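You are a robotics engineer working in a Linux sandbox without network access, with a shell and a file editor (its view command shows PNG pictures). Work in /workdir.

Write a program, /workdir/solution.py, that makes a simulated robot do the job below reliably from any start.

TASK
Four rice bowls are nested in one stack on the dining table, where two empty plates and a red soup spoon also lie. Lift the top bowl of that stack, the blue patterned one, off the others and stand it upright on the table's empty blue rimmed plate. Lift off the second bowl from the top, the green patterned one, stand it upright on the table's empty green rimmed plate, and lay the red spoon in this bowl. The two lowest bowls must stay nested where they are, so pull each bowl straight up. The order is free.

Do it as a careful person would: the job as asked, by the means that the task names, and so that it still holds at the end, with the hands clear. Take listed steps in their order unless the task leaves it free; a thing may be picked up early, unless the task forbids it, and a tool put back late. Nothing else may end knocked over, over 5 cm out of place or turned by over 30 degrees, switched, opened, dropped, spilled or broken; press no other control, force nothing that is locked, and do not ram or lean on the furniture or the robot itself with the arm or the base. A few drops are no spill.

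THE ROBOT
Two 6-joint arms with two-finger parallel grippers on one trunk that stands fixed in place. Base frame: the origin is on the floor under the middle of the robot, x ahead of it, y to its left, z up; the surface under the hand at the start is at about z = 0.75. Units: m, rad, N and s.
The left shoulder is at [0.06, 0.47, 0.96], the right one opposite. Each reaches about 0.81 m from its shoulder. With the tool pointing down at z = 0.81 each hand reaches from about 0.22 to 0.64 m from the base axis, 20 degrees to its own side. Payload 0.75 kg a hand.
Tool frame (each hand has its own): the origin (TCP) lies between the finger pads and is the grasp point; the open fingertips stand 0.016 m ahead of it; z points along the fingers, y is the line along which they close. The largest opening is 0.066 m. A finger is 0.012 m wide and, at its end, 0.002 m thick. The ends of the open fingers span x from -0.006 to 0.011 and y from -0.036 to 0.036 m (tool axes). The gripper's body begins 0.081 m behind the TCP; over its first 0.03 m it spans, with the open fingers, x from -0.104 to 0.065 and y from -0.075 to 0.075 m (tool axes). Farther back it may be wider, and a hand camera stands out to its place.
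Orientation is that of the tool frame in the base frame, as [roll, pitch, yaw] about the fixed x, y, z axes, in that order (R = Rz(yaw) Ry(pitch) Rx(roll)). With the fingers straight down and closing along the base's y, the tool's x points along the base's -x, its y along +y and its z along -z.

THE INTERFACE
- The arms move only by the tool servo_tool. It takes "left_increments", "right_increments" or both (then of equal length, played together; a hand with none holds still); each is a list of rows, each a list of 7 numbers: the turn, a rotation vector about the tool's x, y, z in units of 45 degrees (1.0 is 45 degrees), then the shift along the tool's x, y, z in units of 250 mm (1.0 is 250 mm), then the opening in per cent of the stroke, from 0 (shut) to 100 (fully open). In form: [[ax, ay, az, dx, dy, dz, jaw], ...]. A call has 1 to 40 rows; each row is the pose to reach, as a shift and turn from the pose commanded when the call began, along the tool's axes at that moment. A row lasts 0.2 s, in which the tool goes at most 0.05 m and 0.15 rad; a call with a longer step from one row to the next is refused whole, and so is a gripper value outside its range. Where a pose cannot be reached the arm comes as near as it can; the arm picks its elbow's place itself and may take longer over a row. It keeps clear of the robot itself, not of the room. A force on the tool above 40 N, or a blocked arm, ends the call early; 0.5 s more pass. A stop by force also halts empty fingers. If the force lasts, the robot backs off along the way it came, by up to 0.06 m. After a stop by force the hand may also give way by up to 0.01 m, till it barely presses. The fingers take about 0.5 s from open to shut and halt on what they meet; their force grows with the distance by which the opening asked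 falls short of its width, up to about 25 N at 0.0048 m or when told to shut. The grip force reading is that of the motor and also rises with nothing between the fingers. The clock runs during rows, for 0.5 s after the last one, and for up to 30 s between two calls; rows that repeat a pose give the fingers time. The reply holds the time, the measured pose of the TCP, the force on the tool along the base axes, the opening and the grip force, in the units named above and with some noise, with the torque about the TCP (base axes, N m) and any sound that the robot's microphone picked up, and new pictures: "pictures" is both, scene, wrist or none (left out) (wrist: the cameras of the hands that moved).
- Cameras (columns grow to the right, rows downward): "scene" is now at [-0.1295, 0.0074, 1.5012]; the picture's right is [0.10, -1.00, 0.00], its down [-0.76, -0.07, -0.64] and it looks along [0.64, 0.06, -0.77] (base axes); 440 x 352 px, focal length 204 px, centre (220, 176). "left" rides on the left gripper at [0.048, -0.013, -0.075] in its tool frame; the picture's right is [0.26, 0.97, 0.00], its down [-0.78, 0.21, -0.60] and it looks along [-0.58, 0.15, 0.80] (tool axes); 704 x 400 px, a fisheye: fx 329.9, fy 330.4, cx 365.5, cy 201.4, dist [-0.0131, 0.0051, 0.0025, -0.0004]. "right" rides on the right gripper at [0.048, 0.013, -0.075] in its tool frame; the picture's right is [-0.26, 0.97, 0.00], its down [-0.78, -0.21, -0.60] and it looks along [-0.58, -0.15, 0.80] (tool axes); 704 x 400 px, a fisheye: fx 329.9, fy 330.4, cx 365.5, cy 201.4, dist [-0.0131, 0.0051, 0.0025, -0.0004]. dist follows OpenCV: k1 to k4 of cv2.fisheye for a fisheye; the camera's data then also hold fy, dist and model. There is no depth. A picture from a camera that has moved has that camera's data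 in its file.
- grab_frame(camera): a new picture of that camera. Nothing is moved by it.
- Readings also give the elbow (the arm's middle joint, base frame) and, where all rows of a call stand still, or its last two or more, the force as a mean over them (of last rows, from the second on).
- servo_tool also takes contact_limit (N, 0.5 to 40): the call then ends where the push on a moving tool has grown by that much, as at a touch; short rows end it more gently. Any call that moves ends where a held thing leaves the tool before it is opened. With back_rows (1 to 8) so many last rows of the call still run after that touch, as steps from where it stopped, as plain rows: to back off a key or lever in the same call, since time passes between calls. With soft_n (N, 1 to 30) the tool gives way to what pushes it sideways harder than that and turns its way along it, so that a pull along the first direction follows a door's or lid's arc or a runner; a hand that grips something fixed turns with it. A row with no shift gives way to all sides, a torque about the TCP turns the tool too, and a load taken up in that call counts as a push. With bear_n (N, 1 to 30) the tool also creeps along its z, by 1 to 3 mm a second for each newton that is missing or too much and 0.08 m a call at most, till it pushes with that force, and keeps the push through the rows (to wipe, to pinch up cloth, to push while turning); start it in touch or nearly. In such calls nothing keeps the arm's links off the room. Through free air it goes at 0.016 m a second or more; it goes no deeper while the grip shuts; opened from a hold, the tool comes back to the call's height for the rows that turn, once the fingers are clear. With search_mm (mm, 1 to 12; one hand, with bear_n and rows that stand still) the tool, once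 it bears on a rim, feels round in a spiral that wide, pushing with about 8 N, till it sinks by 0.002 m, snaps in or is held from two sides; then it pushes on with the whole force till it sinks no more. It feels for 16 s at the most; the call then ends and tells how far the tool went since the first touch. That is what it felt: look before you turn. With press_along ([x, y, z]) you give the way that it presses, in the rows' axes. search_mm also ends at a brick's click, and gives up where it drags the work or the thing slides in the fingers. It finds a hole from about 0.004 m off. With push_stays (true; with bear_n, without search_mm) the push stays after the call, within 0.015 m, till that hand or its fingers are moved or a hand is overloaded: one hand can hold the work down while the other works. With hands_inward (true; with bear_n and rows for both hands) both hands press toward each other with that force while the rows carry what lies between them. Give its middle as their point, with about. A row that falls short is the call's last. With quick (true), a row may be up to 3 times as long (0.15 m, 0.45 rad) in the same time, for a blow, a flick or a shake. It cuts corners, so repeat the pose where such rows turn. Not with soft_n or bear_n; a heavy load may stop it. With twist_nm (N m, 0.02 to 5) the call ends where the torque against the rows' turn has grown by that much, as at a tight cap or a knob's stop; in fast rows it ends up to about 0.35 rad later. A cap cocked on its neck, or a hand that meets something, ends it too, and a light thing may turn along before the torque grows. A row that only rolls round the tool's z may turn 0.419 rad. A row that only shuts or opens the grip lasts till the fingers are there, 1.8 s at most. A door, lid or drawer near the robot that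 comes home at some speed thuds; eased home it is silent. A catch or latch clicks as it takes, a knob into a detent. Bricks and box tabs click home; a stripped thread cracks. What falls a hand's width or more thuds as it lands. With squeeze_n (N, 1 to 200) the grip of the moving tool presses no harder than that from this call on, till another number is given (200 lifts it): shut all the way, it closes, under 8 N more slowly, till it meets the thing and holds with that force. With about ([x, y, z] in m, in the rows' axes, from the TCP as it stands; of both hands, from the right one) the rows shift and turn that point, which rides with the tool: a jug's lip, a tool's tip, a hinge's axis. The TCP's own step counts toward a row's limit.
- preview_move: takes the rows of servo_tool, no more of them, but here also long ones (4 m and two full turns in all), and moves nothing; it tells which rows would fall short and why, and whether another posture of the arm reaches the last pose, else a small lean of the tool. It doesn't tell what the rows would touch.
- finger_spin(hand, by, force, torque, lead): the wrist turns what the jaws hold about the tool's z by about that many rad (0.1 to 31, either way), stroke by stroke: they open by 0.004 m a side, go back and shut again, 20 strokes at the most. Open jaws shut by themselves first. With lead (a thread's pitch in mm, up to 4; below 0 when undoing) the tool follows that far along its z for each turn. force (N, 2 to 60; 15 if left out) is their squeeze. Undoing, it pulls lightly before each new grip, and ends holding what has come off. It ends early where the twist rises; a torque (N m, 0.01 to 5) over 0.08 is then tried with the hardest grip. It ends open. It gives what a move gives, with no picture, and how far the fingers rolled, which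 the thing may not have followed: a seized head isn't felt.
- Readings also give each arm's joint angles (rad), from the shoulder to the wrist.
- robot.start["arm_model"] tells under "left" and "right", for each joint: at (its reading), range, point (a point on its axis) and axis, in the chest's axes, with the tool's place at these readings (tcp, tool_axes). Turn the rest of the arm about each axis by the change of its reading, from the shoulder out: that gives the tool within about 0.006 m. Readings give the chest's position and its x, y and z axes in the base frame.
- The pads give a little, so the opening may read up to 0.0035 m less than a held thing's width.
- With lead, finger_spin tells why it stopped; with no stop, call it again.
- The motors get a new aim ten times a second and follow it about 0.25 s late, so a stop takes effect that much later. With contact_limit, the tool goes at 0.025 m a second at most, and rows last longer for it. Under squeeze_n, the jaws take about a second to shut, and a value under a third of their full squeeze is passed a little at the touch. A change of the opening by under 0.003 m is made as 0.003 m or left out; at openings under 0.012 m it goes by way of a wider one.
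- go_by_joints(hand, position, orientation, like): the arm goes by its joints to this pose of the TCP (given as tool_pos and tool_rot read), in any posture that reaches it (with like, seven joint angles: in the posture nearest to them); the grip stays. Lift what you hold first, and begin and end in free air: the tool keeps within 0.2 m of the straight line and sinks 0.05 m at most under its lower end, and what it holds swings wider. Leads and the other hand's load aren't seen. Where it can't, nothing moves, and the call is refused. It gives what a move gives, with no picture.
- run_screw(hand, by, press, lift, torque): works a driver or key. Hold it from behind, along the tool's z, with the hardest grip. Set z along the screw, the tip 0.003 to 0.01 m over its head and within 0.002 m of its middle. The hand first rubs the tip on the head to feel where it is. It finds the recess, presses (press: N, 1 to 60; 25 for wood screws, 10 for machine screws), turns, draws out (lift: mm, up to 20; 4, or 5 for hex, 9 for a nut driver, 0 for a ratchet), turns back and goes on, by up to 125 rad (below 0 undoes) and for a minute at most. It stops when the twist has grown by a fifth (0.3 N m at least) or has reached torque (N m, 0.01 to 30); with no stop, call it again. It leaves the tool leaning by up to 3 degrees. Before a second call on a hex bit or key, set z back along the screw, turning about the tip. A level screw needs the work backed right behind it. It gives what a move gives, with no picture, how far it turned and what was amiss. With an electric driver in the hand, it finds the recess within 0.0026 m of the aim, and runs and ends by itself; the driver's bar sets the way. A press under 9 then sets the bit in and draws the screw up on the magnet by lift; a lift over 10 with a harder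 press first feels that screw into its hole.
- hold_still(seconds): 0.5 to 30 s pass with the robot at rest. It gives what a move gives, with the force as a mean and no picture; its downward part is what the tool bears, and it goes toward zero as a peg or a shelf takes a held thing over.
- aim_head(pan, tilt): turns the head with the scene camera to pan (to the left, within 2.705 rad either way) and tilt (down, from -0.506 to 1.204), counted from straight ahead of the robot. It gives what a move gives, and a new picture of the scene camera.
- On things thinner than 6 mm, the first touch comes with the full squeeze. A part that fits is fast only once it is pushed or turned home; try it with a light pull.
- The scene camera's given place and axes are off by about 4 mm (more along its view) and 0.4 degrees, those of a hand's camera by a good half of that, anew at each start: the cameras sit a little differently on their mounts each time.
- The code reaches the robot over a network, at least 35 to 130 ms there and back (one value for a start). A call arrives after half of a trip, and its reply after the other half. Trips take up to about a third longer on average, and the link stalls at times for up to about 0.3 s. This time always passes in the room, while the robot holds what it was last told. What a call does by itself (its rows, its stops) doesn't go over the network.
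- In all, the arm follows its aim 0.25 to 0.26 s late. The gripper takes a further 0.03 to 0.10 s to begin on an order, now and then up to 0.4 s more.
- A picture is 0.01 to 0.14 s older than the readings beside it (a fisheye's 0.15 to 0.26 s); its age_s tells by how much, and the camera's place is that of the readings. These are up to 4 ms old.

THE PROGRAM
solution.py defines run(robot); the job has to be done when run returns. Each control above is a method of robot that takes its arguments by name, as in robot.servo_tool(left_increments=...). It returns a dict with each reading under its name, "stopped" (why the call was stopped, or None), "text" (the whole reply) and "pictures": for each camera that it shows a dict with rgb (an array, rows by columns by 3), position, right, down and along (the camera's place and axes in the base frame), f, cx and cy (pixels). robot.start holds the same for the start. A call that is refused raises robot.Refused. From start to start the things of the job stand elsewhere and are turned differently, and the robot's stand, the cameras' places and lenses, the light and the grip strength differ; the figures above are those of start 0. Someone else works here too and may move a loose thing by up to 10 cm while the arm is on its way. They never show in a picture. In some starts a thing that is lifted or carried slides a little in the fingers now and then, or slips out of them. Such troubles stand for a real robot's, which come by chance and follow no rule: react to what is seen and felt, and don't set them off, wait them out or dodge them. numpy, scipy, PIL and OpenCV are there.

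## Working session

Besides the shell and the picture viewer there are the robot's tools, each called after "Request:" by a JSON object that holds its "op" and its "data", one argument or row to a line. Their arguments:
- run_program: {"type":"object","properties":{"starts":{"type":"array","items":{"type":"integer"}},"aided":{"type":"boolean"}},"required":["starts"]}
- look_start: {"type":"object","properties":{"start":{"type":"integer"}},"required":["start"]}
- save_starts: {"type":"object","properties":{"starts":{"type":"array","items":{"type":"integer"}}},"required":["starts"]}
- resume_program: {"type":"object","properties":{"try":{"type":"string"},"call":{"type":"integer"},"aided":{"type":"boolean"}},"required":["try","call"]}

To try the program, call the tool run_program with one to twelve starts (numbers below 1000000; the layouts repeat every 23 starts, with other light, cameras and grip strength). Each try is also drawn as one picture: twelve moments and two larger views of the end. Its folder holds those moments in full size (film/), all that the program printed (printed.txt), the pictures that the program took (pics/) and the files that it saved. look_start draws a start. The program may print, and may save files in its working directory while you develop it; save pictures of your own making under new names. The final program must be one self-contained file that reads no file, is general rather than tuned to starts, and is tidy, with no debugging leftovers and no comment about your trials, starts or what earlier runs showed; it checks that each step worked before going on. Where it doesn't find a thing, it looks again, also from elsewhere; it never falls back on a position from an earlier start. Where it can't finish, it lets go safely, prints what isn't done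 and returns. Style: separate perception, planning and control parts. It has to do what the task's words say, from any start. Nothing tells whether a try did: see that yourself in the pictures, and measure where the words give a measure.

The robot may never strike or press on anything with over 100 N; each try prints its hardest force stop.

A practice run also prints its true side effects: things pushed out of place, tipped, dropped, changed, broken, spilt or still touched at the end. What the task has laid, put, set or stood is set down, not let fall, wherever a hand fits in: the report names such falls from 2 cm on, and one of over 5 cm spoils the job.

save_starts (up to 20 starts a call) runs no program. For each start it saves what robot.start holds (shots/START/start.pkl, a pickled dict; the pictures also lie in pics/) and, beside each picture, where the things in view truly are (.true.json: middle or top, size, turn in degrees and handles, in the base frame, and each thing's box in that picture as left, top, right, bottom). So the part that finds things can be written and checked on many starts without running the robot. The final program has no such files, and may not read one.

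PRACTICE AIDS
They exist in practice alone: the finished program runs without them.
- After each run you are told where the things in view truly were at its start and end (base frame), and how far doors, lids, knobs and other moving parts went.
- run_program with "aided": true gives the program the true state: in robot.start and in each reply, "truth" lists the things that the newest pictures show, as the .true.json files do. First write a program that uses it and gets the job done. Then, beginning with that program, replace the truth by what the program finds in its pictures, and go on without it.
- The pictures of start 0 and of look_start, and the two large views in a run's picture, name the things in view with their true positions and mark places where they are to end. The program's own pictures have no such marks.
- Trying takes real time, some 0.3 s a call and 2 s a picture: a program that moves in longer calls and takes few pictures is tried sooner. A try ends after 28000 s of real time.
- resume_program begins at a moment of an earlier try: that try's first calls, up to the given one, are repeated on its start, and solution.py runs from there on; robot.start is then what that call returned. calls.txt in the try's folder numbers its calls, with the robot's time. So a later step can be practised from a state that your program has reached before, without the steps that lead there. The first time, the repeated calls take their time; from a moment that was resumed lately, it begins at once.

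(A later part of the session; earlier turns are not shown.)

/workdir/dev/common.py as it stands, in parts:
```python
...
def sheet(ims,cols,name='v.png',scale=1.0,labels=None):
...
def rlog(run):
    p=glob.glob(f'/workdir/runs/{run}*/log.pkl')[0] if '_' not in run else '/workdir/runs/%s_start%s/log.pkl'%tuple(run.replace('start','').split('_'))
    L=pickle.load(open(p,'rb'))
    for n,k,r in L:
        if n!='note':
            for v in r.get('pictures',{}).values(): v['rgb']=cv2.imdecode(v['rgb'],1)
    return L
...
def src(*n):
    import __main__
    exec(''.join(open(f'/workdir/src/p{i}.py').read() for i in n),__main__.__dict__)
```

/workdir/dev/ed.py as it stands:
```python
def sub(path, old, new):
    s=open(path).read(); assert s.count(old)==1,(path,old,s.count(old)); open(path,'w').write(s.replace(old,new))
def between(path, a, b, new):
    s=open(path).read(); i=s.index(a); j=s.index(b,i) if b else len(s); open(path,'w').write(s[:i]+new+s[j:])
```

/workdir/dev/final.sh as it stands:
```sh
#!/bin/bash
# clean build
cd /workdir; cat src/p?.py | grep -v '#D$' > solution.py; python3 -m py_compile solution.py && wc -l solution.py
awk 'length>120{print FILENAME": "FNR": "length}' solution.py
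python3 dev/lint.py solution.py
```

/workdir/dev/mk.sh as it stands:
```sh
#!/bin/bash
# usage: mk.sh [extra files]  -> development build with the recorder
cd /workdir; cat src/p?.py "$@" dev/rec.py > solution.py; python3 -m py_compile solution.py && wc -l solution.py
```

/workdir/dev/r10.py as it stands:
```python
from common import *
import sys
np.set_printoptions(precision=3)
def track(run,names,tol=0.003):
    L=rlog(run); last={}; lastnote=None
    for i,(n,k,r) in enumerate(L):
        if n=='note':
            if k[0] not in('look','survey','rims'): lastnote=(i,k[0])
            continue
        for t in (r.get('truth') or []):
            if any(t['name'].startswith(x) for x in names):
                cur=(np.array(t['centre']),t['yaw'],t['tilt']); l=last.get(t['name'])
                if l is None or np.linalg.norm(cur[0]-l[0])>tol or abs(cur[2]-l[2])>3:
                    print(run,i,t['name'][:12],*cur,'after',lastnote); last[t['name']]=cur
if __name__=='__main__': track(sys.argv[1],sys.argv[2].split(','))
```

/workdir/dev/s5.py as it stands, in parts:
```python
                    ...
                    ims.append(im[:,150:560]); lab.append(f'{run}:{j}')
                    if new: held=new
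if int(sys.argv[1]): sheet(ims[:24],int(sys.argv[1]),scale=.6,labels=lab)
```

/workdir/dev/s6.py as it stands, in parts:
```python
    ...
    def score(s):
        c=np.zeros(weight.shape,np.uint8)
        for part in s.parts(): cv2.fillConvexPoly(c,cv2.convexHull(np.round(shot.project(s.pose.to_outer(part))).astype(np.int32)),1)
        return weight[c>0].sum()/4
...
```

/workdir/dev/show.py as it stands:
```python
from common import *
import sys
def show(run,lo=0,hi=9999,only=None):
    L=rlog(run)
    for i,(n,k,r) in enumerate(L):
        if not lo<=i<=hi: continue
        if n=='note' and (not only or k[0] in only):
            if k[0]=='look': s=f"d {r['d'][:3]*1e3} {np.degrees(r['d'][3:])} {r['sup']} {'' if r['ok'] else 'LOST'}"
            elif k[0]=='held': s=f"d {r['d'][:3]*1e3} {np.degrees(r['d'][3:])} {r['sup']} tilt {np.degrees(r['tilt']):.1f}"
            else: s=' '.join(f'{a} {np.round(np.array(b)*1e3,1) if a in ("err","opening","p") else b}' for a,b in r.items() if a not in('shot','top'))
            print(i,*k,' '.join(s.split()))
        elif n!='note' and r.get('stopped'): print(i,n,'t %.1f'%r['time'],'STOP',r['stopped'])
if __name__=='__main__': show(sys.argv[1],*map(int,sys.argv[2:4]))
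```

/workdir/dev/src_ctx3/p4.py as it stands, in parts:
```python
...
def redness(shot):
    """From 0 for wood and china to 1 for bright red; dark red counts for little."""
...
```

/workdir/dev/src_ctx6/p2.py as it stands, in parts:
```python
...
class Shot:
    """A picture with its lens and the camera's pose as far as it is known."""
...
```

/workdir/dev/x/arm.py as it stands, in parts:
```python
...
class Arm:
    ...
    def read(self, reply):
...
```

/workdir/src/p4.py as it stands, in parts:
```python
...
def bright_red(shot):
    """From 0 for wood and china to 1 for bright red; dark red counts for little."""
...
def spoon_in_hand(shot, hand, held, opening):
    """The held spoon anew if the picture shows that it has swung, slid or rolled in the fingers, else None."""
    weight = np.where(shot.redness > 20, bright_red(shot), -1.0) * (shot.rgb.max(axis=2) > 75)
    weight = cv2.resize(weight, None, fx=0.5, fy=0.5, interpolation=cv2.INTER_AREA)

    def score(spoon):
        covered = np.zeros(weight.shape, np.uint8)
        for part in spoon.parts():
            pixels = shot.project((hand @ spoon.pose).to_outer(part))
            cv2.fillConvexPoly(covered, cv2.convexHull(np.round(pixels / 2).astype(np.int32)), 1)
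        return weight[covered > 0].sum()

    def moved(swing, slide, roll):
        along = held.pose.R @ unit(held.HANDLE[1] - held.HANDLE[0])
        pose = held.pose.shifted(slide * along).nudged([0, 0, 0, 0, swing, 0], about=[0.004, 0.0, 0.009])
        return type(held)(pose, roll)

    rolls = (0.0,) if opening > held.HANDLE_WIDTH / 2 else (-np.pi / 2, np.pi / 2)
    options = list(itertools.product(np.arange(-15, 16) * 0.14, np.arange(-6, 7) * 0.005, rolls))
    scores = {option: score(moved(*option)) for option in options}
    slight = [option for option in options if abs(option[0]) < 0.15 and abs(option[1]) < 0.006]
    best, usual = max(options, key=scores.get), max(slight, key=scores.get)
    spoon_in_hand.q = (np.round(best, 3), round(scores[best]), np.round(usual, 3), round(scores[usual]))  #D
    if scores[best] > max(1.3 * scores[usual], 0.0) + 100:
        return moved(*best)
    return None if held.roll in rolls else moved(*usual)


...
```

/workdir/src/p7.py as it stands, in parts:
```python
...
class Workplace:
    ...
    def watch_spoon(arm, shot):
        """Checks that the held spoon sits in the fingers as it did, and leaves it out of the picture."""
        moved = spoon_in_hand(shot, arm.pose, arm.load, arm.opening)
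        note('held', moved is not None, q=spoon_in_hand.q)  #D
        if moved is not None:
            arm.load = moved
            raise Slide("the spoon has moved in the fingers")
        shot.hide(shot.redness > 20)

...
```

Request:
{"op": "run_program", "data": {
  "starts": [41,18,47,57],
  "aided": true
}}

```text
start 41: the program ran to its end; ended at 213 s after 148 calls; force stops 0; side effects: none; picture: runs/037_start41/film.png
truly, at the start (base frame, m): blue flower rice bowl middle [0.37, 0.01, 0.81], turned 90.0 degrees; blue rimmed side plate middle [0.365, -0.155, 0.761], turned 90.0 degrees; green flower rice bowl middle [0.37, 0.01, 0.789], turned 90.0 degrees; green rimmed side plate middle [0.361, 0.183, 0.761], turned -99.0 degrees; melamine soup spoon middle [0.489, -0.058, 0.763], turned -95.0 degrees; red blessing rice bowl middle [0.37, 0.01, 0.8], turned 90.0 degrees; brown blessing rice bowl middle [0.37, 0.01, 0.779], turned 90.0 degrees; red lacquer chopstick middle [0.42, 0.296, 0.753], turned -180.0 degrees; china soup spoon middle [0.378, -0.26, 0.763], turned -180.0 degrees; red lacquer chopstick middle [0.42, 0.31, 0.753], turned -180.0 degrees; gas can lock lever middle [0.557, -0.082, 0.803], slid to 0.0 (shut 0.0, open 0.025); cassette stove knob middle [0.559, -0.14, 0.79], turned to 0.0 degrees (shut 0.0, open 160.0); green sauce dish middle [0.5, -0.29, 0.76], turned 90.0 degrees; clay hot pot middle [0.7, 0.02, 0.89], turned 180.0 degrees; stove gas cartridge middle [0.705, -0.142, 0.855], turned -90.0 degrees
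truly, at the end (base frame, m): blue flower rice bowl middle [0.367, -0.162, 0.784], turned 89.0 degrees; blue rimmed side plate middle [0.365, -0.155, 0.761], turned 90.0 degrees; green flower rice bowl middle [0.36, 0.185, 0.784], turned 88.0 degrees; green rimmed side plate middle [0.361, 0.183, 0.761], turned -99.0 degrees; melamine soup spoon middle [0.348, 0.16, 0.796], turned -113.0 degrees; red blessing rice bowl middle [0.367, 0.006, 0.789], turned 88.0 degrees; brown blessing rice bowl middle [0.367, 0.006, 0.779], turned 88.0 degrees; china soup spoon middle [0.378, -0.26, 0.763], turned -180.0 degrees; red lacquer chopstick middle [0.42, 0.31, 0.753], turned -180.0 degrees; red lacquer chopstick middle [0.42, 0.296, 0.753], turned -180.0 degrees; bamboo chopstick middle [0.42, -0.49, 0.753], turned -180.0 degrees; bamboo chopstick middle [0.42, -0.504, 0.753], turned -180.0 degrees; green sauce dish middle [0.5, -0.29, 0.76], turned 90.0 degrees; china soup spoon middle [0.378, 0.54, 0.763], turned -180.0 degrees; brown sauce dish middle [0.5, 0.51, 0.76], turned 90.0 degrees; soy sauce cap middle [0.65, -0.52, 0.905], turned 110.0 degrees
truly, parts that move: gas can lock lever slides from 0 (shut) to 25 (open) mm: 0 at the start, 0 to 0 on the way, 0 at the end; cassette stove knob turns from 0 (shut) to 160 (open) degrees: 0 at the start, 0 to 0 on the way, 0 at the end
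Note: from the top the bowls are blue, red, green, brown; the red one is lifted aside and then nested in the lowest one.
Trouble: the spoon has moved in the fingers; its way into the bowl is planned anew.
Trouble: the spoon has moved in the fingers; its way into the bowl is planned anew.

start 18: the program ran to its end; ended at 238 s after 158 calls; force stops 0; side effects: none; picture: runs/037_start18/film.png
truly, at the start (base frame, m): blue flower rice bowl middle [0.37, 0.01, 0.81], turned 89.0 degrees; blue rimmed side plate middle [0.365, -0.155, 0.761], turned 90.0 degrees; green flower rice bowl middle [0.37, 0.01, 0.789], turned 90.0 degrees; green rimmed side plate middle [0.361, 0.183, 0.761], turned -99.0 degrees; melamine soup spoon middle [0.489, -0.058, 0.763], turned -95.0 degrees; red blessing rice bowl middle [0.37, 0.01, 0.8], turned 90.0 degrees; brown blessing rice bowl middle [0.37, 0.01, 0.779], turned 90.0 degrees; red lacquer chopstick middle [0.42, 0.296, 0.753], turned -180.0 degrees; red lacquer chopstick middle [0.42, 0.31, 0.753], turned -180.0 degrees; china soup spoon middle [0.378, -0.26, 0.763], turned -180.0 degrees; gas can lock lever middle [0.557, -0.082, 0.803], slid to 0.0 (shut 0.0, open 0.025); cassette stove knob middle [0.559, -0.14, 0.79], turned to 0.0 degrees (shut 0.0, open 160.0); clay hot pot middle [0.7, 0.02, 0.89], turned 180.0 degrees; green sauce dish middle [0.5, -0.29, 0.76], turned 90.0 degrees; brown sauce dish middle [0.5, 0.51, 0.76], turned 90.0 degrees; china soup spoon middle [0.378, 0.54, 0.763], turned -180.0 degrees
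truly, at the end (base frame, m): blue flower rice bowl middle [0.364, -0.157, 0.784], turned 89.0 degrees; blue rimmed side plate middle [0.365, -0.155, 0.761], turned 90.0 degrees; green flower rice bowl middle [0.365, 0.178, 0.784], turned 88.0 degrees; green rimmed side plate middle [0.361, 0.183, 0.761], turned -99.0 degrees; melamine soup spoon middle [0.378, 0.155, 0.796], turned -61.0 degrees; red blessing rice bowl middle [0.365, 0.008, 0.789], turned 90.0 degrees; brown blessing rice bowl middle [0.365, 0.008, 0.779], turned 90.0 degrees; china soup spoon middle [0.378, -0.26, 0.763], turned -180.0 degrees; red lacquer chopstick middle [0.42, 0.31, 0.753], turned -180.0 degrees; red lacquer chopstick middle [0.42, 0.296, 0.753], turned -180.0 degrees; bamboo chopstick middle [0.42, -0.49, 0.753], turned -180.0 degrees; bamboo chopstick middle [0.42, -0.504, 0.753], turned -180.0 degrees; green sauce dish middle [0.5, -0.29, 0.76], turned 90.0 degrees; china soup spoon middle [0.378, 0.54, 0.763], turned -180.0 degrees; brown sauce dish middle [0.5, 0.51, 0.76], turned 90.0 degrees; soy sauce cap middle [0.65, -0.52, 0.905], turned 110.0 degrees
truly, parts that move: gas can lock lever slides from 0 (shut) to 25 (open) mm: 0 at the start, 0 to 0 on the way, 0 at the end; cassette stove knob turns from 0 (shut) to 160 (open) degrees: 0 at the start, 0 to 0 on the way, 0 at the end
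Note: from the top the bowls are blue, red, green, brown; the red one is lifted aside and then nested in the lowest one.

start 47: the program ran to its end; ended at 323 s after 212 calls; force stops 0; side effects: none; picture: runs/037_start47/film.png
truly, at the start (base frame, m): blue flower rice bowl middle [0.47, 0.06, 0.81], turned 90.0 degrees; blue rimmed side plate middle [0.465, -0.105, 0.761], turned 90.0 degrees; green flower rice bowl middle [0.47, 0.06, 0.789], turned 90.0 degrees; green rimmed side plate middle [0.441, 0.248, 0.761], turned 89.0 degrees; melamine soup spoon middle [0.594, 0.074, 0.763], turned 174.0 degrees; red blessing rice bowl middle [0.47, 0.06, 0.8], turned 90.0 degrees; brown blessing rice bowl middle [0.47, 0.06, 0.779], turned 90.0 degrees; red lacquer chopstick middle [0.52, 0.346, 0.753], turned -180.0 degrees; red lacquer chopstick middle [0.52, 0.36, 0.753], turned -180.0 degrees; china soup spoon middle [0.478, -0.21, 0.763], turned -180.0 degrees; china soup spoon middle [0.478, 0.59, 0.763], turned -180.0 degrees; brown sauce dish middle [0.6, 0.56, 0.76], turned 90.0 degrees
truly, at the end (base frame, m): blue flower rice bowl middle [0.468, -0.101, 0.784], turned 90.0 degrees; blue rimmed side plate middle [0.465, -0.105, 0.761], turned 90.0 degrees; green flower rice bowl middle [0.445, 0.245, 0.784], turned 89.0 degrees; green rimmed side plate middle [0.441, 0.248, 0.761], turned 89.0 degrees; melamine soup spoon middle [0.419, 0.244, 0.795], turned -175.0 degrees; red blessing rice bowl middle [0.462, 0.045, 0.789], turned 90.0 degrees; brown blessing rice bowl middle [0.462, 0.045, 0.779], turned 90.0 degrees; red lacquer chopstick middle [0.52, 0.346, 0.753], turned -180.0 degrees; red lacquer chopstick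 middle [0.52, 0.36, 0.753], turned -180.0 degrees; bamboo chopstick middle [0.52, -0.44, 0.753], turned -180.0 degrees; bamboo chopstick middle [0.52, -0.454, 0.753], turned -180.0 degrees; china soup spoon middle [0.478, -0.21, 0.763], turned -180.0 degrees; china soup spoon middle [0.478, 0.59, 0.763], turned -180.0 degrees; green sauce dish middle [0.6, -0.24, 0.76], turned 90.0 degrees
truly, parts that move: gas can lock lever slides from 0 (shut) to 25 (open) mm: 0 at the start, 0 to 0 on the way, 0 at the end; cassette stove knob turns from 0 (shut) to 160 (open) degrees: 0 at the start, 0 to 0 on the way, 0 at the end
Note: from the top the bowls are blue, red, green, brown; the red one is lifted aside and then nested in the lowest one.
Trouble: the right hand lost its hold; the bowl is looked for and taken again.
Trouble: the right hand lost its hold; the bowl is looked for and taken again.

start 57: the program ran to its end; ended at 222 s after 150 calls; force stops 0; side effects: none; picture: runs/037_start57/film.png
truly, at the start (base frame, m): blue flower rice bowl middle [0.37, 0.01, 0.81], turned 90.0 degrees; blue rimmed side plate middle [0.365, -0.155, 0.761], turned 90.0 degrees; green flower rice bowl middle [0.37, 0.01, 0.789], turned 90.0 degrees; green rimmed side plate middle [0.365, 0.18, 0.761], turned 90.0 degrees; melamine soup spoon middle [0.512, 0.08, 0.763], turned 75.0 degrees; red blessing rice bowl middle [0.37, 0.01, 0.8], turned 90.0 degrees; brown blessing rice bowl middle [0.37, 0.01, 0.779], turned 90.0 degrees; gas can lock lever middle [0.557, -0.082, 0.803], slid to 0.0 (shut 0.0, open 0.025); china soup spoon middle [0.378, -0.26, 0.763], turned -180.0 degrees; cassette stove knob middle [0.559, -0.14, 0.79],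 turned to 0.0 degrees (shut 0.0, open 160.0); green sauce dish middle [0.5, -0.29, 0.76], turned 90.0 degrees; red lacquer chopstick middle [0.42, 0.296, 0.753], turned -180.0 degrees; red lacquer chopstick middle [0.42, 0.31, 0.753], turned -180.0 degrees; stove gas cartridge middle [0.705, -0.142, 0.855], turned -90.0 degrees; clay hot pot middle [0.7, 0.02, 0.89], turned 180.0 degrees; cassette stove middle [0.7, -0.02, 0.802], turned -90.0 degrees
truly, at the end (base frame, m): blue flower rice bowl middle [0.361, -0.159, 0.784], turned 89.0 degrees; blue rimmed side plate middle [0.365, -0.155, 0.761], turned 90.0 degrees; green flower rice bowl middle [0.363, 0.181, 0.784], turned 88.0 degrees; green rimmed side plate middle [0.365, 0.18, 0.761], turned 90.0 degrees; melamine soup spoon middle [0.383, 0.199, 0.795], turned 43.0 degrees; red blessing rice bowl middle [0.366, 0.009, 0.789], turned 90.0 degrees; brown blessing rice bowl middle [0.366, 0.009, 0.779], turned 90.0 degrees; china soup spoon middle [0.378, -0.26, 0.763], turned -180.0 degrees; red lacquer chopstick middle [0.42, 0.31, 0.753], turned -180.0 degrees; red lacquer chopstick middle [0.42, 0.296, 0.753], turned -180.0 degrees; bamboo chopstick middle [0.42, -0.49, 0.753], turned -180.0 degrees; bamboo chopstick middle [0.42, -0.504, 0.753], turned -180.0 degrees; green sauce dish middle [0.5, -0.29, 0.76], turned 90.0 degrees; china soup spoon middle [0.378, 0.54, 0.763], turned -180.0 degrees; brown sauce dish middle [0.5, 0.51, 0.76], turned 90.0 degrees; soy sauce cap middle [0.65, -0.52, 0.905], turned 110.0 degrees
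truly, parts that move: gas can lock lever slides from 0 (shut) to 25 (open) mm: 0 at the start, 0 to 0 on the way, 0 at the end; cassette stove knob turns from 0 (shut) to 160 (open) degrees: 0 at the start, 0 to 0 on the way, 0 at the end
Note: from the top the bowls are blue, red, green, brown; the red one is lifted aside and then nested in the lowest one.
```

```bash
cd /workdir/dev; OMP_NUM_THREADS=1 python3 s5.py 3 037_41; python3 show.py 037_41 | grep -E "held|lay|spoon|plan" | cut -c1-200
```

```text
037_41 112 r  NEW [ 1.12 -0.03  0.  ] 544 [ 0.14  -0.005  0.   ] -1327 [67] 0.1s
037_41 115 r   [ 0.    -0.005  0.   ] 529 [ 0.    -0.005  0.   ] 529 [67] 0.1s
037_41 118 r   [ 0.   -0.03  0.  ] 150 [ 0.    -0.005  0.   ] 60 [26] 0.1s
037_41 122 r  NEW [ 0.   -0.02  0.  ] 152 [ 0.    -0.005  0.   ] -12 [25] 0.1s
037_41 125 r   [0.    0.005 0.   ] 193 [0.    0.005 0.   ] 193 [25] 0.1s
037_41 129 r   [-0.14 -0.03  0.  ] 87 [0.    0.005 0.   ] 81 [26] 0.1s
037_41 133 r   [-0.14 -0.03  0.  ] 70 [ 0.    -0.005  0.   ] -24 [26] 0.1s
037_41 140 r   [-0.42 -0.03  0.  ] -13 [-0.14  -0.005  0.   ] -211 [26] 0.1s
90 spoon q [('S', 95, 96), ('O', 55, 96)] kind S p [484.2 -44. 750. ] yaw -93 err [0.1 0.2 0. ]
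91 plan right cost 0.19
95 spoon q [('S', 89, 89), ('O', 80, 87)] kind S p [482.2 -43.4 750. ] yaw -93 err [ 0.2 -0.3 1.6]
99 spoon q [('S', 83, 87), ('O', 63, 83)] kind S p [483.1 -42.1 750. ] yaw -93 err [-0.3 0.2 -0.2]
103 spoon q [('S', 67, 69), ('O', 47, 72)] kind S p [482.3 -43. 750. ] yaw -93 err [-0.3 0.3 0.4]
106 spoon at err [-0.8 1.8 -1.7]
109 spoon shut err [-1.7 1.1 -0.9] opening 10.7Traceback (most recent call last):
  File "/workdir/dev/show.py", line 13, in <module>
    if __name__=='__main__': show(sys.argv[1],*map(int,sys.argv[2:4]))
                             ~~~~^^^^^^^^^^^^^^^^^^^^^^^^^^^^^^^^^^^^^
  File "/workdir/dev/show.py", line 9, in show
    elif k[0]=='held': s=f"d {r['d'][:3]*1e3} {np.degrees(r['d'][3:])} {r['sup']} tilt {np.degrees(r['tilt']):.1f}"
                              ~^^^^^
KeyError: 'd'
```

View /workdir/dev/v.png

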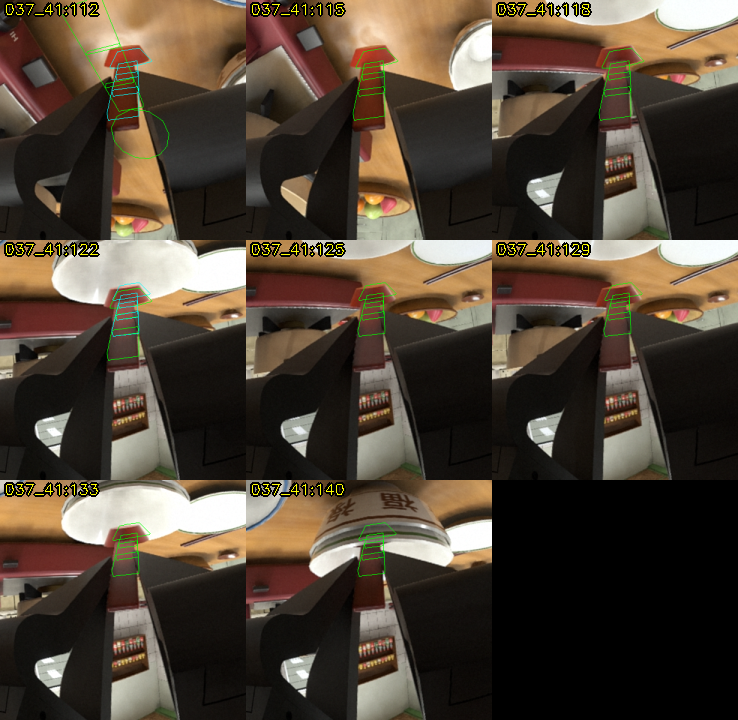

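```bash
cd /workdir/dev; sed -i "s/note('held', moved/note('in hand', moved/" ../src/p7.py; cat > s7.py <<'E'
from common import *
import sys
def note(*a,**k): pass
src(0,1,2,3,4,5,6)
L=rlog('037_41'); ims=[]
for j in (112,118,122):
    shot=Shot(L[j][2]['pictures']['right'])
    w=np.where(shot.redness > 20, bright_red(shot), -1.0) * (shot.rgb.max(axis=2) > 75)
    ims+= [shot.rgb[40:260,290:430], np.dstack([((w+1)*127).astype(np.uint8)]*3)[40:260,290:430]]
    print([(tuple(shot.rgb[y,358]),int(shot.redness[y,358])) for y in range(90,220,20)])
sheet(ims,6,scale=1.6)
E
python3 s7.py | sed 's/np.uint8//g'; python3 r10.py 037_41 melamine 2>&1 | tail -30 | cut -c1-150
```

```text
[(((175), (56), (33)), 96), (((140), (52), (27)), 63), (((116), (44), (19)), 47), (((90), (34), (13)), 35), (((88), (36), (16)), 32), (((81), (32), (14)), 31), (((83), (42), (36)), 35)]
[(((102), (41), (32)), 52), (((133), (70), (60)), 53), (((117), (61), (53)), 48), (((90), (62), (55)), 21), (((87), (59), (53)), 22), (((84), (56), (50)), 22), (((60), (25), (21)), 31)]
[(((115), (55), (44)), 49), (((149), (87), (78)), 53), (((139), (81), (69)), 46), (((103), (71), (64)), 25), (((85), (66), (60)), 13), (((74), (55), (49)), 13), (((67), (31), (26)), 31)]
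037_41 0 melamine sou [ 0.489 -0.058  0.763] -95.0 0 after None
037_41 110 melamine sou [ 0.481 -0.065  0.785] -96.0 1 after (109, 'spoon shut')
037_41 111 melamine sou [ 0.481 -0.076  0.832] -113.0 67 after (109, 'spoon shut')
037_41 114 melamine sou [ 0.484 -0.075  0.893] -114.0 67 after (113, 'held')
037_41 117 melamine sou [ 0.343 -0.017  0.9  ] -138.0 26 after (116, 'held')
037_41 121 melamine sou [ 0.348 -0.017  0.85 ] -139.0 25 after (119, 'held')
037_41 124 melamine sou [ 0.347 -0.015  0.903] -139.0 25 after (123, 'held')
037_41 127 melamine sou [ 0.347 -0.015  0.908] -138.0 25 after (126, 'held')
037_41 128 melamine sou [ 0.336 -0.03   0.913] -139.0 26 after (126, 'held')
037_41 132 melamine sou [ 0.333 -0.029  0.856] -139.0 26 after (130, 'held')
037_41 136 melamine sou [ 0.335 -0.028  0.834] -138.0 26 after (134, 'held')
037_41 137 melamine sou [ 0.335 -0.029  0.826] -139.0 26 after (134, 'held')
037_41 138 melamine sou [ 0.337 -0.032  0.816] -139.0 26 after (134, 'held')
037_41 141 melamine sou [ 0.357 -0.021  0.802] -110.0 29 after (139, 'lay')
037_41 165 melamine sou [ 0.355 -0.018  0.803] -113.0 30 after (163, 'pinch')
037_41 167 melamine sou [ 0.354 -0.018  0.814] -111.0 26 after (166, 'shut')
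037_41 169 melamine sou [0.35  0.165 0.832] -112.0 27 after (168, 'carry')
037_41 172 melamine sou [0.345 0.163 0.802] -111.0 27 after (168, 'carry')
037_41 173 melamine sou [0.348 0.16  0.796] -113.0 29 after (168, 'carry')
```

View /workdir/dev/v.png

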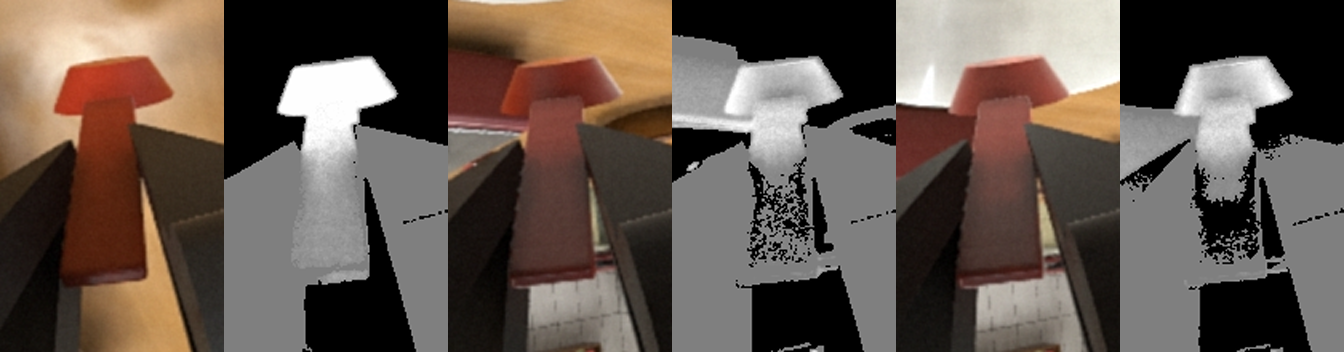

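```bash
cd /workdir; python3 - <<'E'
exec(open('dev/ed.py').read())
sub('src/p4.py','''    weight = np.where(shot.redness > 20, bright_red(shot), -1.0) * (shot.rgb.max(axis=2) > 75)
''','''    lit = np.clip((shot.rgb.max(axis=2).astype(np.float32) - 70) / 60, 0, 1)  # black fingers may hide anything
    weight = lit * np.where(shot.redness > 20, bright_red(shot), np.clip((shot.redness - 20) / 15, -1, 0))
''')
sub('src/p4.py','''np.arange(-6, 7) * 0.005''','''np.arange(-5, 6) * 0.005''')
E
cd dev; sed -i "s/if new: held=new/if new and not __import__('os').environ.get('KEEP'): held=new/" s5.py; OMP_NUM_THREADS=1 python3 s5.py 5 037_41 036_41 035_41
```

```text
037_41 112 r  NEW [ 1.12  -0.025  0.   ] 415 [ 0.14  -0.005  0.   ] -1382 [67] 0.1s
037_41 115 r   [ 0.   -0.01  0.  ] 494 [ 0.    -0.005  0.   ] 455 [67] 0.1s
037_41 118 r   [ 0.    -0.015  0.   ] 202 [ 0.    -0.005  0.   ] 166 [26] 0.1s
037_41 122 r   [ 0.    -0.015  0.   ] 260 [ 0.    -0.005  0.   ] 213 [25] 0.1s
037_41 125 r   [ 0.    -0.015  0.   ] 180 [ 0.    -0.005  0.   ] 162 [25] 0.1s
037_41 129 r   [ 0.    -0.015  0.   ] 116 [ 0.    -0.005  0.   ] 82 [26] 0.1s
037_41 133 r   [ 0.    -0.015  0.   ] 157 [ 0.    -0.005  0.   ] 122 [26] 0.1s
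037_41 140 r   [-0.28   0.015  0.   ] -8 [-0.14   0.005  0.   ] -132 [26] 0.1s
036_41 116 r  NEW [ 1.26 -0.02  0.  ] 1163 [ 0.14  -0.005  0.   ] -513 [96] 0.1s
036_41 119 r   [0.14 0.   0.  ] 1365 [0.14 0.   0.  ] 1365 [101] 0.1s
036_41 123 r   [0.14 0.   0.  ] 1333 [0.14 0.   0.  ] 1333 [101] 0.1s
036_41 126 r   [0.14 0.   0.  ] 1389 [0.14 0.   0.  ] 1389 [102] 0.1s
036_41 129 r  NEW [ 0.28  -0.005  0.   ] 1517 [ 0.14  -0.005  0.   ] 1050 [113] 0.1s
036_41 134 r flip  [0.14  0.005 0.   ] 1616 [0.14  0.005 0.   ] 1616 [116] 0.1s
035_41 113 r  NEW [-0.14  -0.015  1.571] 54 [ 0.    -0.005 -1.571] -263 [] 0.2s
035_41 116 r   [-0.14  -0.01   1.571] 71 [ 0.14  -0.005 -1.571] -16 [] 0.2s
```

View /workdir/dev/v.png

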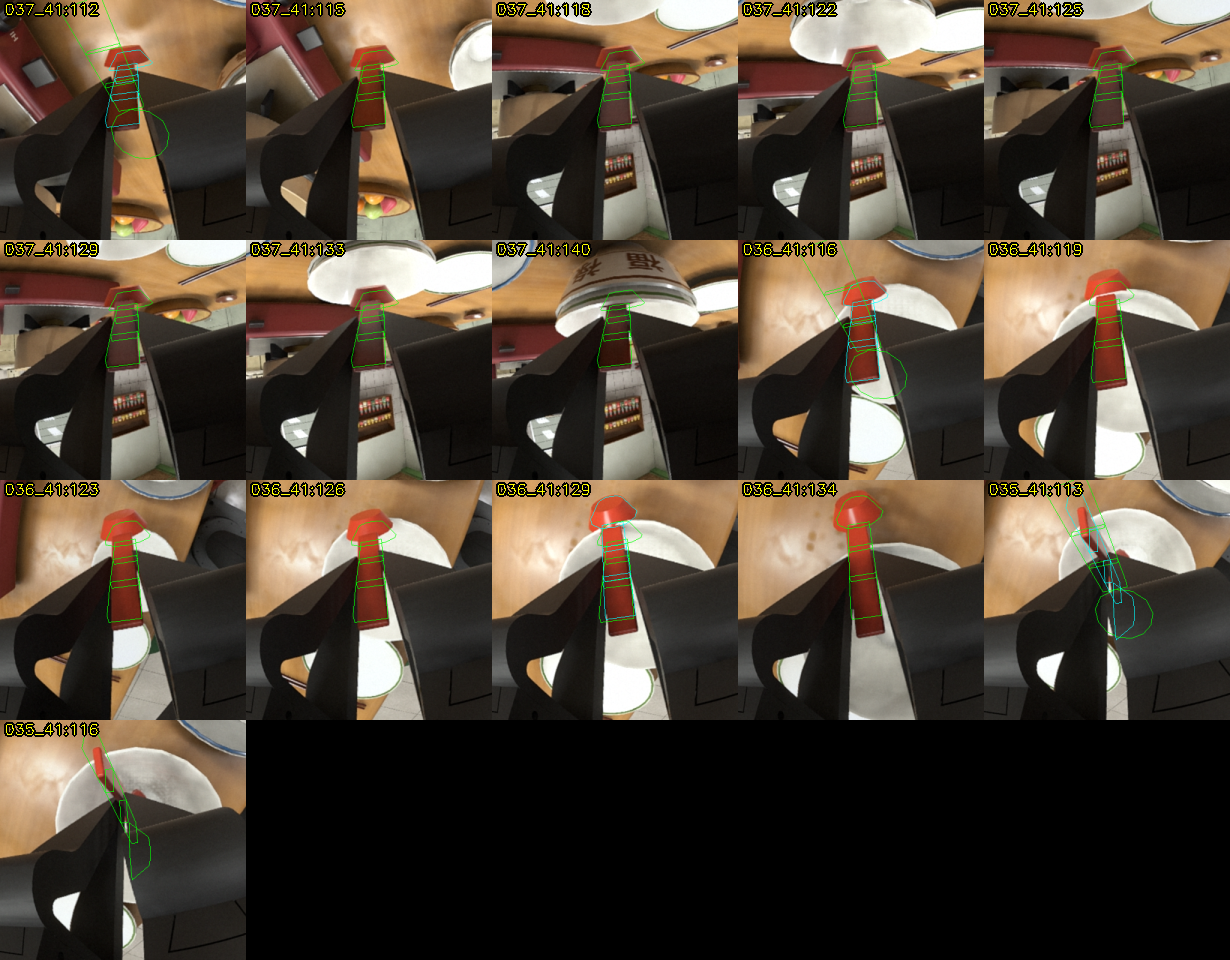

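```bash
cd /workdir/dev; R=$(ls ../runs | grep -E '^03[3-7]_' | grep -v start41 | sed 's/start//'); A=$(echo $R | cut -d' ' -f1-15); B=$(echo $R | cut -d' ' -f16-); (OMP_NUM_THREADS=1 python3 s5.py 0 $A > a.out 2>&1 &  OMP_NUM_THREADS=1 python3 s5.py 0 $B > b.out 2>&1; wait); cat a.out b.out | wc -l; cat a.out b.out | grep -E 'NEW|Error|Trace'; cd ..; dev/final.sh; dev/mk.sh
```

```text
84
1902 solution.py
1957 solution.py
```

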